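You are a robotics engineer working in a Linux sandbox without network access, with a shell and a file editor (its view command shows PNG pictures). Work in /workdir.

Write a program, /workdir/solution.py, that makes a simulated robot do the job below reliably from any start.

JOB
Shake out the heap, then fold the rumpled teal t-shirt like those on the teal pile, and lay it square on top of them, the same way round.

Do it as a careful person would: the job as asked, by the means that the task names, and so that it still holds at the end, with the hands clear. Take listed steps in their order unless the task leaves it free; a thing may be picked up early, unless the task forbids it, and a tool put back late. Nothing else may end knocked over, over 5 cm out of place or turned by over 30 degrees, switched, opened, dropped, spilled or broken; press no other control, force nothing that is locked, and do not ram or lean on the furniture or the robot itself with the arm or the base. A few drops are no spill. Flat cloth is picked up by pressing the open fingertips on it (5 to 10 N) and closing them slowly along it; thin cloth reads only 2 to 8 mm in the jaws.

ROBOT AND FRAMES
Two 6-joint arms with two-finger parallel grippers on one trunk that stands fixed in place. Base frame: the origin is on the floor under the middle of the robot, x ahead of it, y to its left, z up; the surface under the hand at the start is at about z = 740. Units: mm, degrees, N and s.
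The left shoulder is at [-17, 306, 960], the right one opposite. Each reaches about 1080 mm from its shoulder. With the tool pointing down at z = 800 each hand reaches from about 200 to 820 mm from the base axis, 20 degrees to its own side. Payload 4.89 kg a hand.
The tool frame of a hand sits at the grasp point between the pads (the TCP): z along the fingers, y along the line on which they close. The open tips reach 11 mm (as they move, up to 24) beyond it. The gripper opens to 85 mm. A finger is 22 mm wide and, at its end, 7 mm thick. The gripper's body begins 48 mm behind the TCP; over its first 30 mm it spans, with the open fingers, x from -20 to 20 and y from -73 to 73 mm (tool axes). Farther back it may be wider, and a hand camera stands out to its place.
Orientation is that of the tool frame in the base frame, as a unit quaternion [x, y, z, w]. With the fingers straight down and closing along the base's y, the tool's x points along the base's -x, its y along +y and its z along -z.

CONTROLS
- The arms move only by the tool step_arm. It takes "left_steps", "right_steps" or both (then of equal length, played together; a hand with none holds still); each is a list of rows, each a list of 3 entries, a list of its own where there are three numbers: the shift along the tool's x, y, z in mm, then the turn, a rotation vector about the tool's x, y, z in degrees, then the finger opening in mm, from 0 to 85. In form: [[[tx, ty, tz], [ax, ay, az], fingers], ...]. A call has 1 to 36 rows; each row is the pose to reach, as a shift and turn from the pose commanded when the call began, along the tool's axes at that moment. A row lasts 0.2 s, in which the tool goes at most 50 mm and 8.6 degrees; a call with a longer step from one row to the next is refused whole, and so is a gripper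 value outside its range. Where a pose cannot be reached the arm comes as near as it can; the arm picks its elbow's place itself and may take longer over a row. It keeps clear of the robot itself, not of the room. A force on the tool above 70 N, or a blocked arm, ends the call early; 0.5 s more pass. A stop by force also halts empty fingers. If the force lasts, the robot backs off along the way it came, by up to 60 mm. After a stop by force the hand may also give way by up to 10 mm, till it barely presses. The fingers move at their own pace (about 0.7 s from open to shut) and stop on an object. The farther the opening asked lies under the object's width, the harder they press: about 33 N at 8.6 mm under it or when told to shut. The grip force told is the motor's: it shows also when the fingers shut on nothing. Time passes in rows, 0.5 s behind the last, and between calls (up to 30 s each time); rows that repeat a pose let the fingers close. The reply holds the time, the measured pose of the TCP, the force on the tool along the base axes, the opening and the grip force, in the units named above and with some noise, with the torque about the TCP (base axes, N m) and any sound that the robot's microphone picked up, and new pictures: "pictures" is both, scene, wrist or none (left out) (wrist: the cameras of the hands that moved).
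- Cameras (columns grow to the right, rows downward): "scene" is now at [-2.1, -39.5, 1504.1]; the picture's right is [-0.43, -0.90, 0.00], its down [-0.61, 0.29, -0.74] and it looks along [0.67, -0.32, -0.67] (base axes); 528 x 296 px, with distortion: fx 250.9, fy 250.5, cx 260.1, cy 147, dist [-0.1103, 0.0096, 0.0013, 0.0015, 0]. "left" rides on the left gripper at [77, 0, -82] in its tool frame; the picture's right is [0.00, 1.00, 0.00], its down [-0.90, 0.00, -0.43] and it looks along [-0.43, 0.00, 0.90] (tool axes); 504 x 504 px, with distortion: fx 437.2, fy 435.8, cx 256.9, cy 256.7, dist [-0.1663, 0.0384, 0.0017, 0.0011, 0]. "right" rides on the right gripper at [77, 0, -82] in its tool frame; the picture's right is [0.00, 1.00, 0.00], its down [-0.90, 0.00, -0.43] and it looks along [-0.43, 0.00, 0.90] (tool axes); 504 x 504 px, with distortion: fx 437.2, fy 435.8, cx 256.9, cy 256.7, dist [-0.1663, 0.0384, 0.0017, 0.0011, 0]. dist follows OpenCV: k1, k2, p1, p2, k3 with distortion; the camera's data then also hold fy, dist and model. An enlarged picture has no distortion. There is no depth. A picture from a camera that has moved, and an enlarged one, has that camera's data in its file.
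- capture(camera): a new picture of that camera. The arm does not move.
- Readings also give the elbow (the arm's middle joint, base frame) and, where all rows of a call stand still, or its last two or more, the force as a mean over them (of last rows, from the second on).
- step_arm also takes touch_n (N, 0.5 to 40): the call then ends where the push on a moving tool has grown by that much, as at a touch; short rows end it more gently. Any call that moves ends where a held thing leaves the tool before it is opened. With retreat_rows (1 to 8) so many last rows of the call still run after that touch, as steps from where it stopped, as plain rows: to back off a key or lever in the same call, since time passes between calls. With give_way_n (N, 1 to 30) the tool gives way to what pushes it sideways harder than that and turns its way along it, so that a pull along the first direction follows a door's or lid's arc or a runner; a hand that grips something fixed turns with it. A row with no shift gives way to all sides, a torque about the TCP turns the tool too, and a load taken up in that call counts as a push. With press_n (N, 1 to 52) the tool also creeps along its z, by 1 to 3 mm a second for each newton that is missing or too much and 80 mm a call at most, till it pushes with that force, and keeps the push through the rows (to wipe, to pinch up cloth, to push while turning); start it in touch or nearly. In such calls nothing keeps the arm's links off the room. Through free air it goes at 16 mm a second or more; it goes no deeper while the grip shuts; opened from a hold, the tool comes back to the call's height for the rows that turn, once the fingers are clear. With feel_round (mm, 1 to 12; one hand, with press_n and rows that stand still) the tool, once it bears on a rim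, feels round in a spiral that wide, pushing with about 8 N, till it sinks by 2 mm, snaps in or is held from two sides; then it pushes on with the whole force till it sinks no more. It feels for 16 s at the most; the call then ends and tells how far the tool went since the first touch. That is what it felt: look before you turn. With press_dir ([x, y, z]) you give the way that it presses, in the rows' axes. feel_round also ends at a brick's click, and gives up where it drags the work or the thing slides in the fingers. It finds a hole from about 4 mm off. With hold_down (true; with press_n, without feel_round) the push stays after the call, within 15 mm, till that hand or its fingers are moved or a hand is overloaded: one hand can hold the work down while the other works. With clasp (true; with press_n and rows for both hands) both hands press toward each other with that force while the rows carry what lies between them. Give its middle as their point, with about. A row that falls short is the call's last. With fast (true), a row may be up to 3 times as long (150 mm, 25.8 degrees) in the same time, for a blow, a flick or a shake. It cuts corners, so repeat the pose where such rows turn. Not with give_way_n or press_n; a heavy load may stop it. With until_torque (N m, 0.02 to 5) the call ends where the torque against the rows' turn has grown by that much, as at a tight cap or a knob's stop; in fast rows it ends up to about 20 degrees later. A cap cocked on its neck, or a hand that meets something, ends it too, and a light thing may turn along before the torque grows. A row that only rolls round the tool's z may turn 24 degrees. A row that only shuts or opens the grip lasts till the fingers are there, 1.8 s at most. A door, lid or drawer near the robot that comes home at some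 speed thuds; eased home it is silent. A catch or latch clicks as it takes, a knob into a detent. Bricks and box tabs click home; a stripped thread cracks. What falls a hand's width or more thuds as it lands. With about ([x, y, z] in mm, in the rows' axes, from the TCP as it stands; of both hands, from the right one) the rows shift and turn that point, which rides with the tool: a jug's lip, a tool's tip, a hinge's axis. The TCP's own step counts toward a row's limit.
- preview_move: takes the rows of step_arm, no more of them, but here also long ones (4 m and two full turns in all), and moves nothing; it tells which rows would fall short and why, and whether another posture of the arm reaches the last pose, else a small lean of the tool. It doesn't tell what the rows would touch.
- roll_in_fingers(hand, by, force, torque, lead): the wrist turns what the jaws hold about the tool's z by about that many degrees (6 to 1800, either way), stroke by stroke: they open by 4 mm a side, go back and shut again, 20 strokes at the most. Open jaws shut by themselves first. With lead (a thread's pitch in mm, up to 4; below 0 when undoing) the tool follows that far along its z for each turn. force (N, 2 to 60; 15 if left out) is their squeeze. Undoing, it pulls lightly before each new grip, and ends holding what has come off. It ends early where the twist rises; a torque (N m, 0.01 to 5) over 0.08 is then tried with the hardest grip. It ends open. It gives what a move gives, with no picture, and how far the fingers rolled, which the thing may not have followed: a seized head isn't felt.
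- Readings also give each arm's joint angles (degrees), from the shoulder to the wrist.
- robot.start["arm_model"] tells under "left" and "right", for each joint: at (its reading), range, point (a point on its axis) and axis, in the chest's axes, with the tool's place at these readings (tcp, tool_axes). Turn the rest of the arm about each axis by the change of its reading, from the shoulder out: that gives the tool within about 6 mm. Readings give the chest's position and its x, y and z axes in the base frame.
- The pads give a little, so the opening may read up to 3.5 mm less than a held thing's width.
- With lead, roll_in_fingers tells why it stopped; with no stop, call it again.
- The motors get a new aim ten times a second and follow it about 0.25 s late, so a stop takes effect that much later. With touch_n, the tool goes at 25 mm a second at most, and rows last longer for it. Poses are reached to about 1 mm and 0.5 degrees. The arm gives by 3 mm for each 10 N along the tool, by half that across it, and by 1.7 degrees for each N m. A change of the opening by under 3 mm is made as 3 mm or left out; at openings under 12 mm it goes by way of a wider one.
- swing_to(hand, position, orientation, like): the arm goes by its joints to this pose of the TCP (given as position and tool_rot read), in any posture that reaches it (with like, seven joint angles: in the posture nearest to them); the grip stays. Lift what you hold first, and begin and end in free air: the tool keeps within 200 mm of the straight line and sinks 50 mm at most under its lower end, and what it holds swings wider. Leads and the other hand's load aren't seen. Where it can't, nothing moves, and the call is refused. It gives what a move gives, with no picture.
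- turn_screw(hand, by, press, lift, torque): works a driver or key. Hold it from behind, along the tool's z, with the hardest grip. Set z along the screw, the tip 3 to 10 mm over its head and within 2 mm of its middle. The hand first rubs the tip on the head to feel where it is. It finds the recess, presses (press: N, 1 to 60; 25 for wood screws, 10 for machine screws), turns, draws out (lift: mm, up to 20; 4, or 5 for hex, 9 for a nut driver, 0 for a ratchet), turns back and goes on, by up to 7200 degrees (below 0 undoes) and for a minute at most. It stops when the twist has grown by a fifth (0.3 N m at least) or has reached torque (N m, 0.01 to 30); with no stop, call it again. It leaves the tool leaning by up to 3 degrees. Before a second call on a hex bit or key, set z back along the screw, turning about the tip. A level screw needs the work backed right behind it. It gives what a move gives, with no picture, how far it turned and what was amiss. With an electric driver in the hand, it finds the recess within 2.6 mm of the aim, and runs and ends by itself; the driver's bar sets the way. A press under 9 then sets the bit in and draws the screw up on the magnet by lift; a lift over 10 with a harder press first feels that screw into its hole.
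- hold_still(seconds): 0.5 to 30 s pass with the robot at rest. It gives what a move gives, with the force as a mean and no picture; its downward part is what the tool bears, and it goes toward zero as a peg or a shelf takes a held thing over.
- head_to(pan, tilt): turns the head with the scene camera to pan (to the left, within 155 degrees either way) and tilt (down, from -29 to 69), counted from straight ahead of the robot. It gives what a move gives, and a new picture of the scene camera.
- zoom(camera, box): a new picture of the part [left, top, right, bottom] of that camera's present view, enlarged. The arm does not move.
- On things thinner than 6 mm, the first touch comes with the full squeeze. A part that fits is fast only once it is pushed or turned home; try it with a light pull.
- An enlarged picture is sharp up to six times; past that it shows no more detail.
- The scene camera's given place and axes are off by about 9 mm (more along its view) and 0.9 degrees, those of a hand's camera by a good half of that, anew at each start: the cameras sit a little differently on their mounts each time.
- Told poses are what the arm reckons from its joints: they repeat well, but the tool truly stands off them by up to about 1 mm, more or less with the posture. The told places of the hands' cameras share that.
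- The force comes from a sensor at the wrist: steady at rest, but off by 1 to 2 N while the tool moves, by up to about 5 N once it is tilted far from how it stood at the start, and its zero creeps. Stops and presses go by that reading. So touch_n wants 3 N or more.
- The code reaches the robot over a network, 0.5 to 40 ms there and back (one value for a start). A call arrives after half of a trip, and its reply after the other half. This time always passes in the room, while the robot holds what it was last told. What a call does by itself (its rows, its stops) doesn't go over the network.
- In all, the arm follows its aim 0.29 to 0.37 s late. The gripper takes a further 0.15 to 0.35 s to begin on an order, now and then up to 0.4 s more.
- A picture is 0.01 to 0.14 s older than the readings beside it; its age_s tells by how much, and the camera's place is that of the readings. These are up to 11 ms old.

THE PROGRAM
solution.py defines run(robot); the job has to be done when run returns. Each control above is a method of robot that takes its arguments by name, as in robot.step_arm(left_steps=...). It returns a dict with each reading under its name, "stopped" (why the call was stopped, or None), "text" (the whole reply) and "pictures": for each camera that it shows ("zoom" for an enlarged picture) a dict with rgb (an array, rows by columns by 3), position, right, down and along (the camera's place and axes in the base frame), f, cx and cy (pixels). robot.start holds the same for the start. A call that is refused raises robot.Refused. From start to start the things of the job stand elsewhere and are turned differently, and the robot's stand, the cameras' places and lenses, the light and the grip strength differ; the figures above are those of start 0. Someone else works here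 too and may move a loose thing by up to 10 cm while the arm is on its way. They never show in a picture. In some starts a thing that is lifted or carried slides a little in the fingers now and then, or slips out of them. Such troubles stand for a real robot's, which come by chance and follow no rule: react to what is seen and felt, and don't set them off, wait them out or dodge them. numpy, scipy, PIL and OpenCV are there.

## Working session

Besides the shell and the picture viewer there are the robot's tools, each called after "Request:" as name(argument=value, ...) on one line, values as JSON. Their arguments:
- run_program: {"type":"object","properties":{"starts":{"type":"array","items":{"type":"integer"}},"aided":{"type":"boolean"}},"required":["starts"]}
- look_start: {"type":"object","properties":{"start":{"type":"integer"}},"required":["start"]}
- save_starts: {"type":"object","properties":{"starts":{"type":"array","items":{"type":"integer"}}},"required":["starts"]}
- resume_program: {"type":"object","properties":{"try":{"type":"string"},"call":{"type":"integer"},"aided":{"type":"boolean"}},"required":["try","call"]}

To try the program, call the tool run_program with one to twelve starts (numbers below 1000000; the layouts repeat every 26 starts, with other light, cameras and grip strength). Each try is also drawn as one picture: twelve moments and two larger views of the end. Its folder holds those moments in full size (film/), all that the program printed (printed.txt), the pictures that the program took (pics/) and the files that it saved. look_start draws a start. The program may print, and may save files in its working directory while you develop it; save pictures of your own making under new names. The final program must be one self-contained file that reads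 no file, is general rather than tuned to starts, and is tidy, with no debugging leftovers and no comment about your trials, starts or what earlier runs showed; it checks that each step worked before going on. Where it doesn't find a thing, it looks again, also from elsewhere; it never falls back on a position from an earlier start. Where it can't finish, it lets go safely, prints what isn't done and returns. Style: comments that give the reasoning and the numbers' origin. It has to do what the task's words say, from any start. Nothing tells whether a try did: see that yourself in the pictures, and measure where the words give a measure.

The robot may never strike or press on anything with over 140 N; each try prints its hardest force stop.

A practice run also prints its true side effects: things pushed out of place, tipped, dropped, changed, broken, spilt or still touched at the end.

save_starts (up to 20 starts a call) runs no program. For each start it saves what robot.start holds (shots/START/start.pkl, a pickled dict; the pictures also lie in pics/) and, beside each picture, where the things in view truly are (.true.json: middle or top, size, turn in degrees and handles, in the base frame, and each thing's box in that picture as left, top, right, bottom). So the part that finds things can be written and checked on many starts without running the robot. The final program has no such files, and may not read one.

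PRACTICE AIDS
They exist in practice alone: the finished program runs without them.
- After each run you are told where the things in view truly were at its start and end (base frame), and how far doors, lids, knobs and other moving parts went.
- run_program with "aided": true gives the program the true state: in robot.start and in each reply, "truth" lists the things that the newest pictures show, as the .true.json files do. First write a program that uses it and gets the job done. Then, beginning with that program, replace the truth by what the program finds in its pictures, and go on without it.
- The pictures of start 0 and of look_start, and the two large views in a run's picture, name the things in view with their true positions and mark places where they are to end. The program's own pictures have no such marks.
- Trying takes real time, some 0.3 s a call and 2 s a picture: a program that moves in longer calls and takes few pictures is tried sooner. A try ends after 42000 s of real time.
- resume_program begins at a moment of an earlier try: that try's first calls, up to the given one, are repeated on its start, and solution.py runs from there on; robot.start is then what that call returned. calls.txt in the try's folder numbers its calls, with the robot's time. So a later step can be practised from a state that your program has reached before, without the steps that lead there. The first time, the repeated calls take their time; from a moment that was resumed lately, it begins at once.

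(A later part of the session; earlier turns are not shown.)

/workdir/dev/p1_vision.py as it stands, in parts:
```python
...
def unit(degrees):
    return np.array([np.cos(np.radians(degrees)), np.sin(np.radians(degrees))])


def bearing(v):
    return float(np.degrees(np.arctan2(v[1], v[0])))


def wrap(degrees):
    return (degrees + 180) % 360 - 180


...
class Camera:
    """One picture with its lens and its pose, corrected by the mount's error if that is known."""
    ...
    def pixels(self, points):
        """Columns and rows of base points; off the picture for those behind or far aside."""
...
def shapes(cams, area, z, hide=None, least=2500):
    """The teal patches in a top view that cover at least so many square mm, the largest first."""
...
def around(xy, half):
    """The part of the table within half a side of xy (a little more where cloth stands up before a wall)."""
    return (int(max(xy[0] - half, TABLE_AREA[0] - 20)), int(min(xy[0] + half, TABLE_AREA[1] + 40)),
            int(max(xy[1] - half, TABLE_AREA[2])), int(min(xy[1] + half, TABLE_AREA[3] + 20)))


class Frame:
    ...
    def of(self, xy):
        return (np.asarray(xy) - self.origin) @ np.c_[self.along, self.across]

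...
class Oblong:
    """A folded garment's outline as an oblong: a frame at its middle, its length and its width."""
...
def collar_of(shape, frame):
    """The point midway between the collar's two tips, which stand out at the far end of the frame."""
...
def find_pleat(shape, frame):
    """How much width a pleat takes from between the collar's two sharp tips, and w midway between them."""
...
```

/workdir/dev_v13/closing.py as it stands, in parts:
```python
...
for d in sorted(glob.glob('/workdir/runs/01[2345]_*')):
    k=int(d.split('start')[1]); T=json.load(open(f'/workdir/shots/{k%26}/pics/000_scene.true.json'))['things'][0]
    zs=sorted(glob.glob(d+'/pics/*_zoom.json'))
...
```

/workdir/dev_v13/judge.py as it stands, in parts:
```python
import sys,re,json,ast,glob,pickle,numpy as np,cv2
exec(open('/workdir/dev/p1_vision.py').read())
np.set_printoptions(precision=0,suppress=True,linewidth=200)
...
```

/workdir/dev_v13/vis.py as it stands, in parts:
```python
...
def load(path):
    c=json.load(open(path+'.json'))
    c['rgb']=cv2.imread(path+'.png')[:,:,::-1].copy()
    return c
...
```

View /workdir/runs/041_start293/film.png

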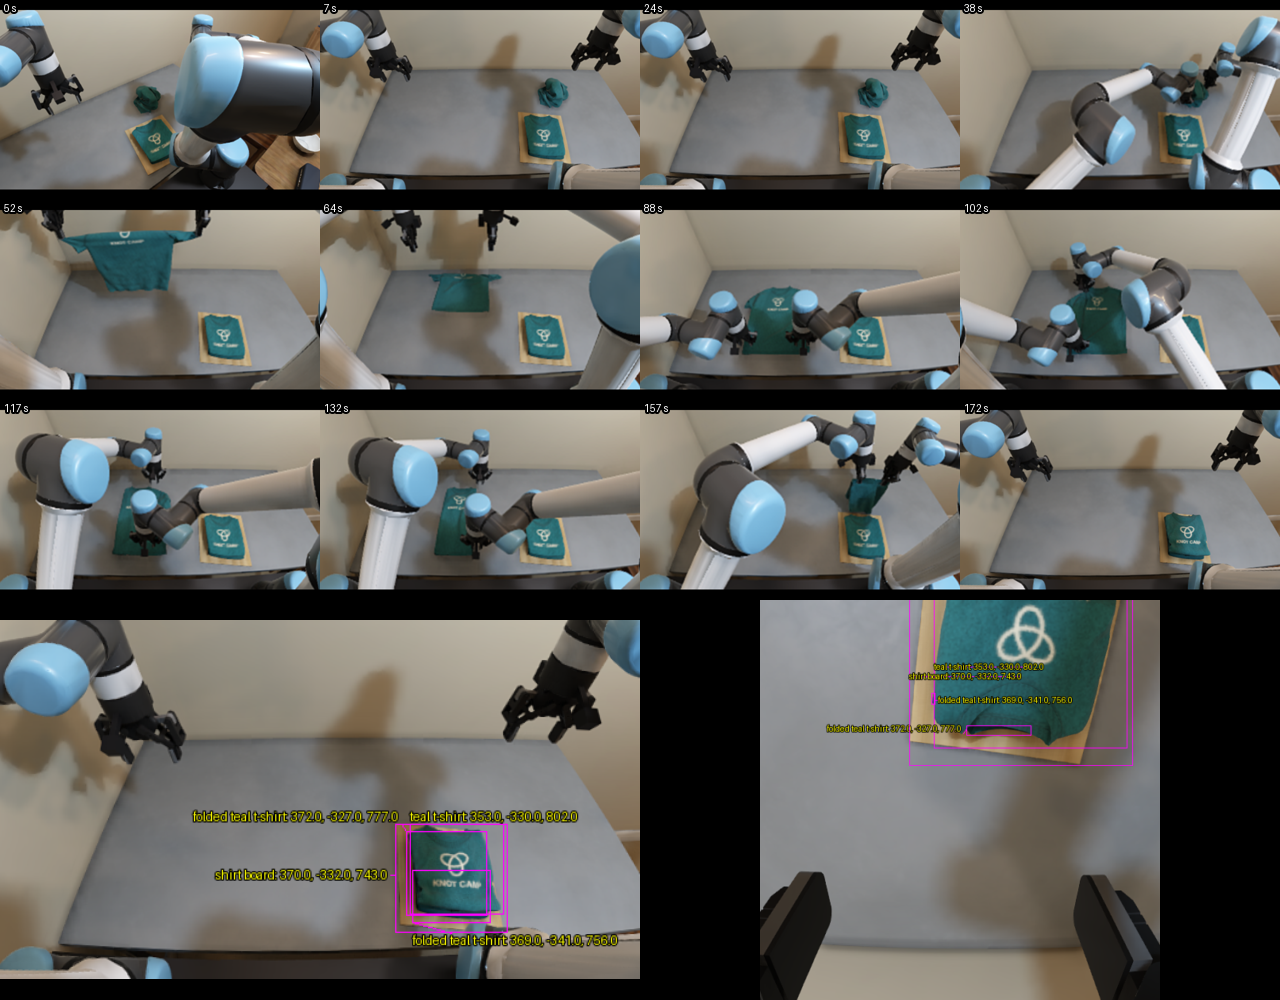

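```bash
cd /workdir && cat > dev/finaljudge.py <<'EOF'
"""finaljudge.py out runs...: the last plumb view of each stack against the same view of the bare pile"""
import sys,glob,json,numpy as np,cv2
exec(open('/workdir/dev/p1_vision.py').read())
np.set_printoptions(precision=0,suppress=True,linewidth=200)
def cam(q):
    d=json.load(open(q)); d['rgb']=cv2.imread(q[:-4]+'png')[:,:,::-1].copy(); return Camera(d,None,335)
ims=[]
for d in sys.argv[2:]:
    k=int(d.rstrip('/').split('start')[1]); T=json.load(open(f'/workdir/shots/{k%26}/pics/000_scene.true.json'))['things'][1]
    c0=np.array(T['centre'][:2]); along=unit(T['yaw']+90)
    cams=[cam(q) for q in sorted(glob.glob(d+'/pics/*_right.json'))]
    plumb=[c for c in cams if np.linalg.norm(c.place-cams[-1].place)<25]
    near=lambda c,z:min(shapes([c],around(c0,220),z),key=lambda s:np.linalg.norm(s.middle-c0))
    pile=Oblong(near(plumb[0],780),along); f=pile.frame; stack=near(plumb[-1],810)
    p=f.of(stack.outline); q=f.of(pile.shape.outline); ob=Oblong(stack,f.along)
    edges=np.r_[q.min(0)-p.min(0),p.max(0)-q.max(0)]
    prof=np.array([np.ptp(p[np.abs(p[:,0]-s)<3,1]) for s in (-90,-45,0,45,75)])
    col=f.of(collar_of(stack,f))
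    print(k,'looks',len(plumb)-1,'pile %.0fx%.0f'%(np.ptp(q[:,1]),np.ptp(q[:,0])),'stack %.0fx%.0f'%(np.ptp(p[:,1]),np.ptp(p[:,0])),'widths',prof,'beyond edges (fold,right,collar,left)',edges,
          'sticks out %.0f'%ob.overhang,'collar',col,'turn %.0f'%wrap(bearing(ob.frame.along)-bearing(f.along)),'pleat %.0f'%find_pleat(stack,f)[0])
    S,W=np.meshgrid(np.arange(150,-150,-1.),np.arange(135,-135,-1.),indexing='ij')
    G=np.dstack([f.origin[0]+S*f.along[0]+W*f.across[0],f.origin[1]+S*f.along[1]+W*f.across[1],np.full_like(S,810)])
    im=cv2.remap(plumb[-1].rgb,*plumb[-1].pixels(G),cv2.INTER_LINEAR)[:,:,::-1]
    g=im[60:240,60:210,1]; im=cv2.convertScaleAbs(im,alpha=150/np.median(g)); im=cv2.resize(im,None,fx=1.35,fy=1.35)
    for s,w in q[::5]: cv2.circle(im,(int((135-w)*1.35),int((150-s)*1.35)),1,(0,0,255),-1)
    cv2.putText(im,str(k),(3,16),0,.6,(0,0,255),2); ims.append(im)
while len(ims)%4: ims.append(ims[0]*0)
cv2.imwrite(sys.argv[1],np.vstack([np.hstack(ims[i:i+4]) for i in range(0,len(ims),4)]))
EOF
python3 dev/finaljudge.py view/a.png runs/041_start*; python3 - <<'EOF'
import glob,cv2,numpy as np,json
ims=[]
for d in sorted(glob.glob('/workdir/runs/041_start*')):
    im=cv2.imread(sorted(glob.glob(d+'/film/*.png'))[-1]); h,w=im.shape[:2]
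    t=(im[...,1].astype(float)-im[...,2])/(im[...,1].astype(float)+im[...,2]+10); m=(t>.25)&(im[...,0]<1.15*im[...,1])
    m=cv2.morphologyEx(m.astype(np.uint8),cv2.MORPH_OPEN,np.ones((7,7)))
    n,l,st,ce=cv2.connectedComponentsWithStats(m); x,y=ce[1+np.argmax(st[1:,4])]; r=int(w*.11)
    c=cv2.getRectSubPix(im,(2*r,2*r),(x,y+r*.1)); c=cv2.resize(c,(360,360),interpolation=cv2.INTER_CUBIC); c=cv2.convertScaleAbs(c,alpha=1.4)
    cv2.putText(c,d[-3:],(3,16),0,.6,(0,0,255),2); ims.append(c)
cv2.imwrite('/workdir/view/b.png',np.vstack([np.hstack(ims[i:i+4]) for i in range(0,12,4)]))
EOF
```

```text
278 looks 1 pile 188x223 stack 192x223 widths [160. 170. 177. 188. 192.] beyond edges (fold,right,collar,left) [ 1.  4. -1.  1.] sticks out 4 collar [112.  -3.] turn 1 pleat 2
279 looks 2 pile 186x221 stack 190x225 widths [168. 169. 178. 181. 188.] beyond edges (fold,right,collar,left) [ 5. -7. -0. 10.] sticks out 6 collar [108.  13.] turn 2 pleat 9
280 looks 2 pile 184x219 stack 187x229 widths [169. 173. 180. 184. 186.] beyond edges (fold,right,collar,left) [ 2. 10.  8. -6.] sticks out 3 collar [114. -18.] turn -1 pleat 6
281 looks 1 pile 183x218 stack 188x223 widths [161. 168. 176. 184. 188.] beyond edges (fold,right,collar,left) [3. 3. 2. 2.] sticks out 5 collar [110.  -5.] turn 1 pleat 9
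282 looks 1 pile 182x217 stack 180x223 widths [158. 162. 169. 178. 180.] beyond edges (fold,right,collar,left) [-1.  0.  7. -3.] sticks out 4 collar [114.   3.] turn -1 pleat 8
283 looks 1 pile 180x213 stack 180x220 widths [167. 170. 174. 178. 177.] beyond edges (fold,right,collar,left) [ 3.  0.  3. -0.] sticks out 2 collar [108.  -6.] turn 0 pleat 12
284 looks 1 pile 184x217 stack 179x221 widths [161. 164. 170. 176. 179.] beyond edges (fold,right,collar,left) [ 4.  2. -0. -6.] sticks out 4 collar [107.   4.] turn -1 pleat 12
285 looks 1 pile 179x213 stack 166x216 widths [160. 156. 162. 164. 164.] beyond edges (fold,right,collar,left) [ 8. -6. -5. -7.] sticks out 6 collar [100.   3.] turn -1 pleat 8
286 looks 1 pile 183x217 stack 183x221 widths [174. 178. 181. 182. 183.] beyond edges (fold,right,collar,left) [ 2. -1.  2.  1.] sticks out 3 collar [109.   1.] turn 1 pleat 7
287 looks 2 pile 183x216 stack 190x219 widths [163. 170. 178. 185. 190.] beyond edges (fold,right,collar,left) [2. 1. 1. 6.] sticks out 4 collar [105.  17.] turn 1 pleat 10
288 looks 1 pile 185x219 stack 192x225 widths [161. 167. 177. 190. 192.] beyond edges (fold,right,collar,left) [2. 3. 4. 4.] sticks out 4 collar [114.   0.] turn 1 pleat 5
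293 looks 1 pile 185x220 stack 183x223 widths [173. 175. 181. 182. 177.] beyond edges (fold,right,collar,left) [ 9.  1. -6. -4.] sticks out 6 collar [104.  -7.] turn -2 pleat 3
```

View /workdir/view/a.png

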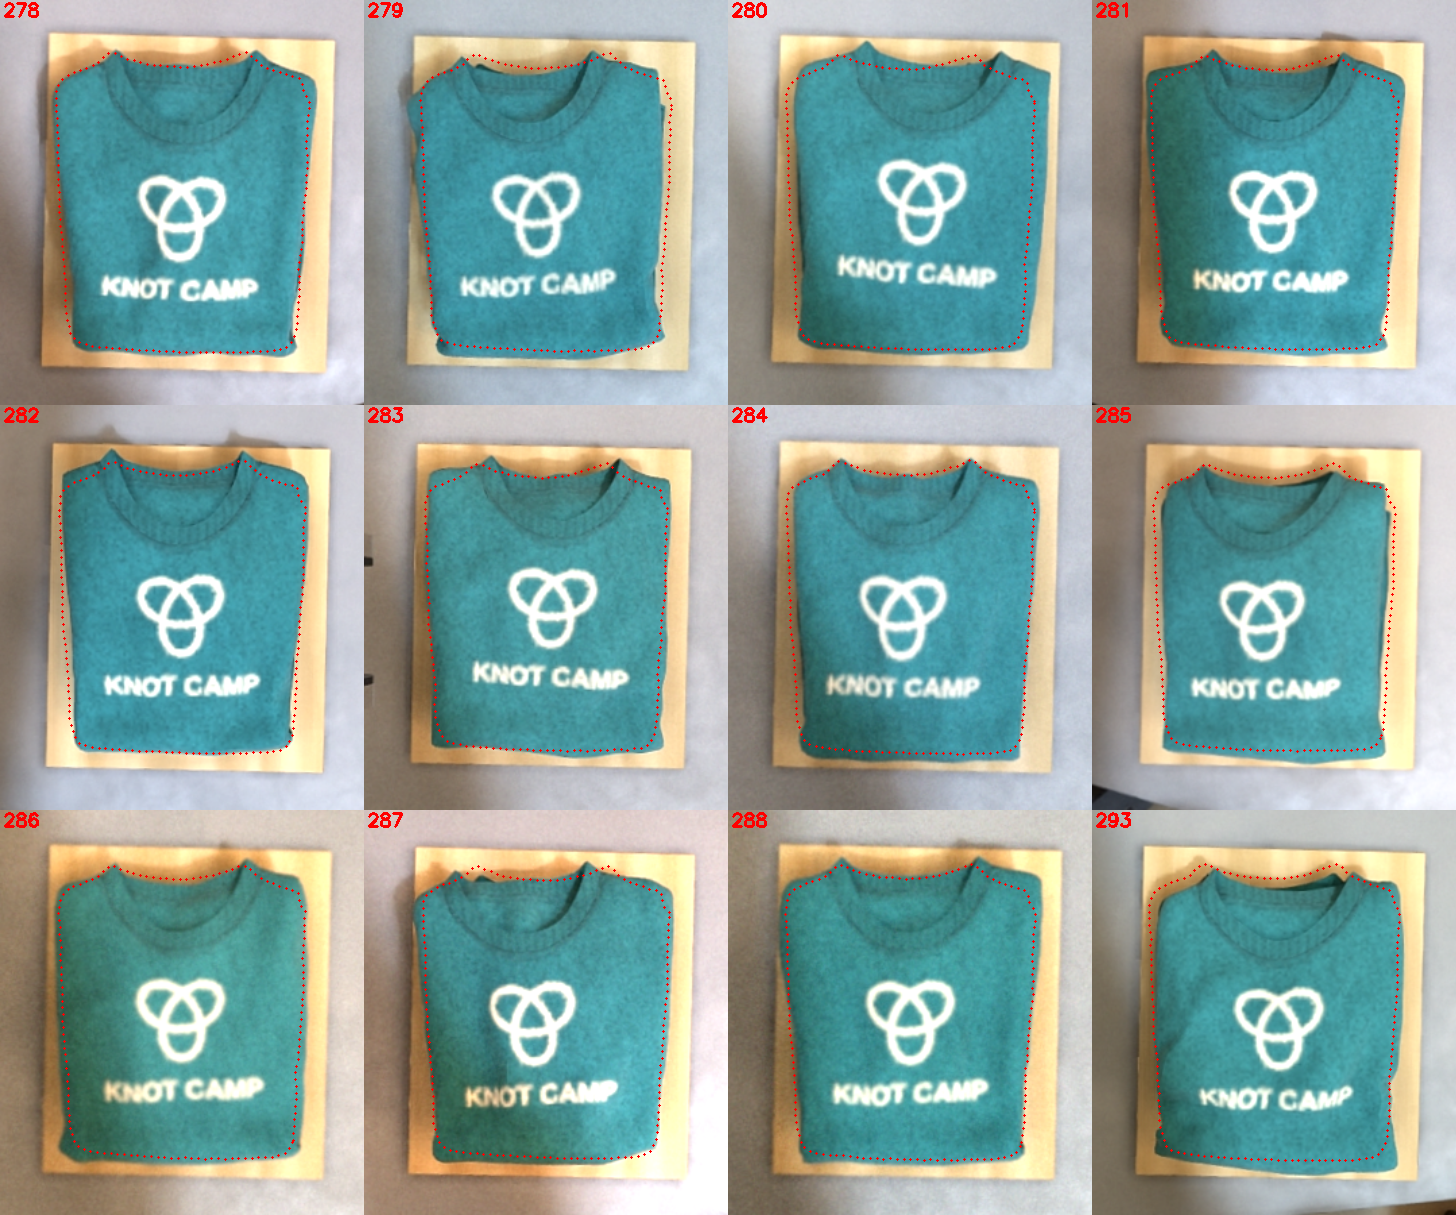

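View /workdir/view/b.png

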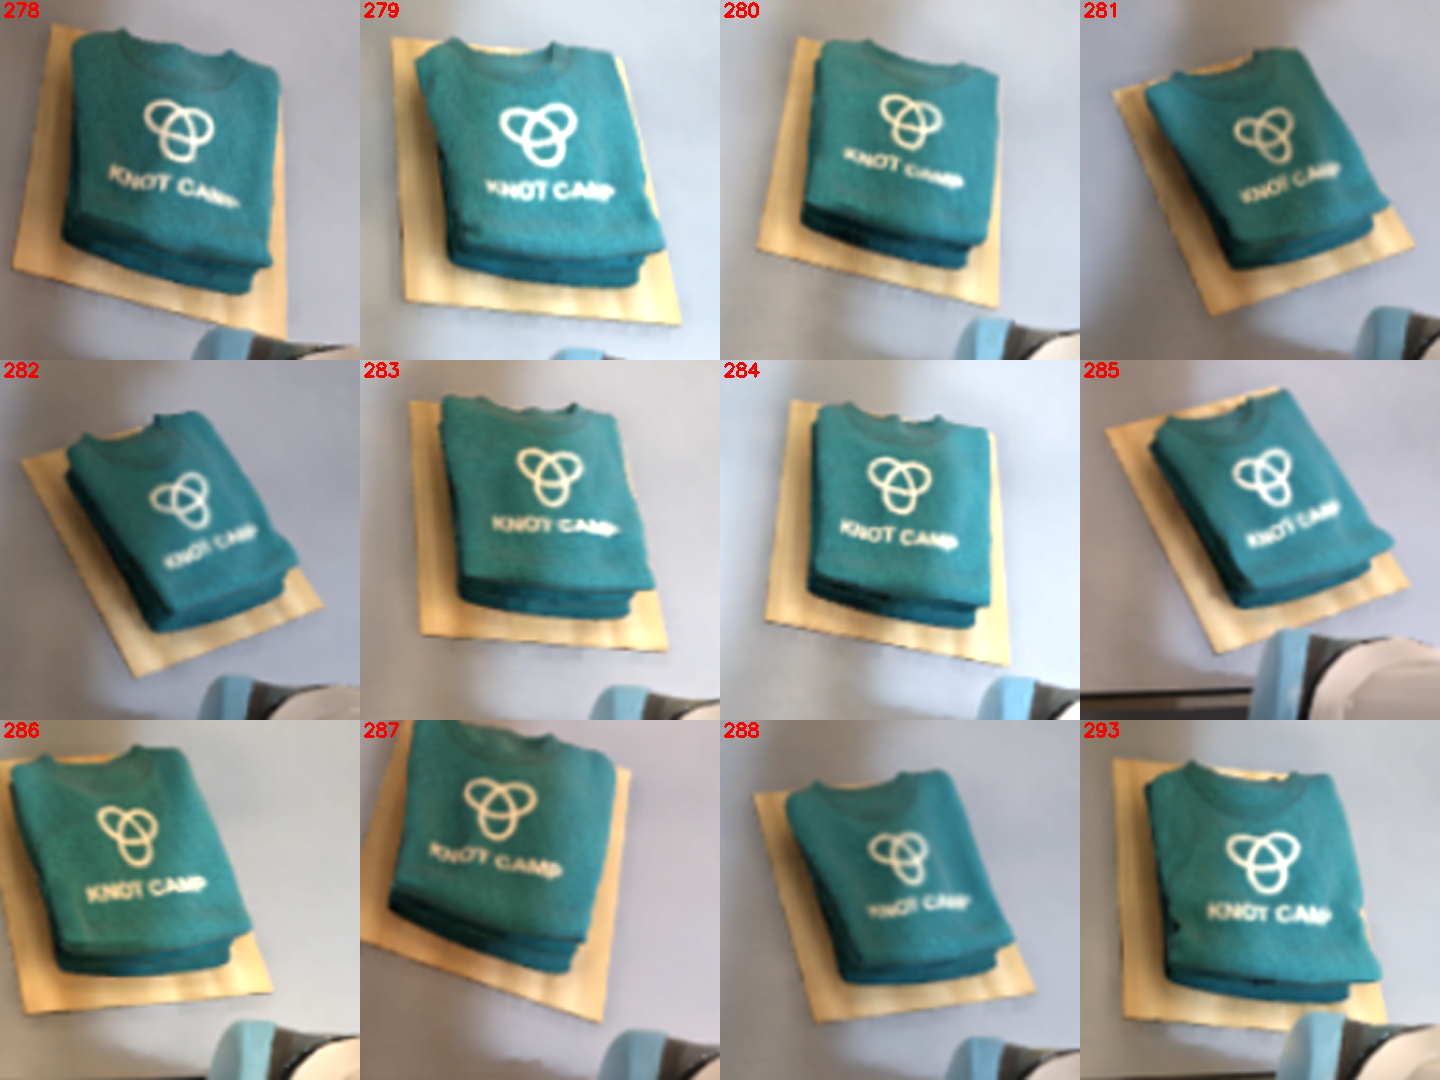

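```bash
cd /workdir && cmp solution.py runs/041_start278/solution.py && echo same file; grep -nE '^(import|from) |open\(|truth' solution.py; for k in 286 287 288; do echo $k: $(awk '{printf "%s:%s ", $1, $2}' runs/041_start$k/calls.txt | cut -d' ' -f18-); ls runs/041_start$k/pics | grep 'right.png' | tr '\n' ' ' | sed 's/_right.png//g'; echo; done
```

```text
same file
14:import cv2
15:import numpy as np
16:from scipy.ndimage import gaussian_filter1d, maximum_filter1d, minimum_filter1d
17:from scipy.optimize import least_squares
18:from scipy.spatial.transform import Rotation as Rot
286: 18:36.7 19:43.0 20:45.6 21:50.4 22:57.2 23:60.3 24:64.2 25:65.8 26:68.3 27:68.4 28:71.7 29:73.0 30:76.2 31:84.1 32:87.6 33:89.6 34:92.8 35:96.2 36:97.7 37:101.1 38:104.2 39:107.5 40:111.0 41:114.3 42:117.8 43:119.2 44:125.5 45:127.3 46:130.3 47:132.9 48:136.2 49:138.2 50:141.2 51:142.6 52:143.9 53:148.2 54:150.0 55:152.4 56:156.4 57:159.0 58:161.7 59:163.8 60:166.8
000 001 002 007 008 010 018 020 034 036 045 046 055 056 065 066 069 078 
287: 18:37.9 19:39.1 20:45.4 21:48.2 22:52.1 23:58.8 24:61.8 25:66.5 26:68.7 27:71.1 28:71.3 29:74.5 30:75.7 31:82.0 32:89.9 33:93.3 34:96.4 35:100.5 36:103.8 37:105.1 38:107.1 39:109.5 40:112.5 41:115.3 42:118.5 43:121.9 44:123.1 45:129.3 46:131.2 47:134.0 48:136.8 49:140.1 50:142.0 51:144.1 52:145.5 53:146.8 54:151.0 55:152.8 56:156.4 57:160.6 58:163.4 59:166.7 60:169.8 61:172.9 62:174.4 63:176.8 64:178.7 65:181.1
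000 001 002 004 009 010 012 020 022 036 038 048 049 058 059 068 069 072 081 086 
288: 18:37.4 19:38.6 20:44.9 21:47.2 22:51.0 23:57.5 24:59.5 25:63.4 26:65.0 27:67.5 28:67.7 29:70.9 30:72.2 31:78.4 32:81.0 33:82.0 34:88.2 35:96.2 36:99.6 37:101.5 38:104.8 39:108.1 40:109.3 41:115.5 42:117.8 43:120.8 44:123.4 45:126.6 46:129.9 47:131.2 48:134.2 49:136.0 50:138.8 51:141.4 52:144.7 53:146.6 54:148.7 55:150.2 56:151.4 57:157.6 58:159.4 59:162.7 60:166.5 61:170.2 62:173.0 63:174.8 64:178.0
000 001 002 004 009 010 011 020 022 036 038 052 053 062 063 071 072 075 084 
```

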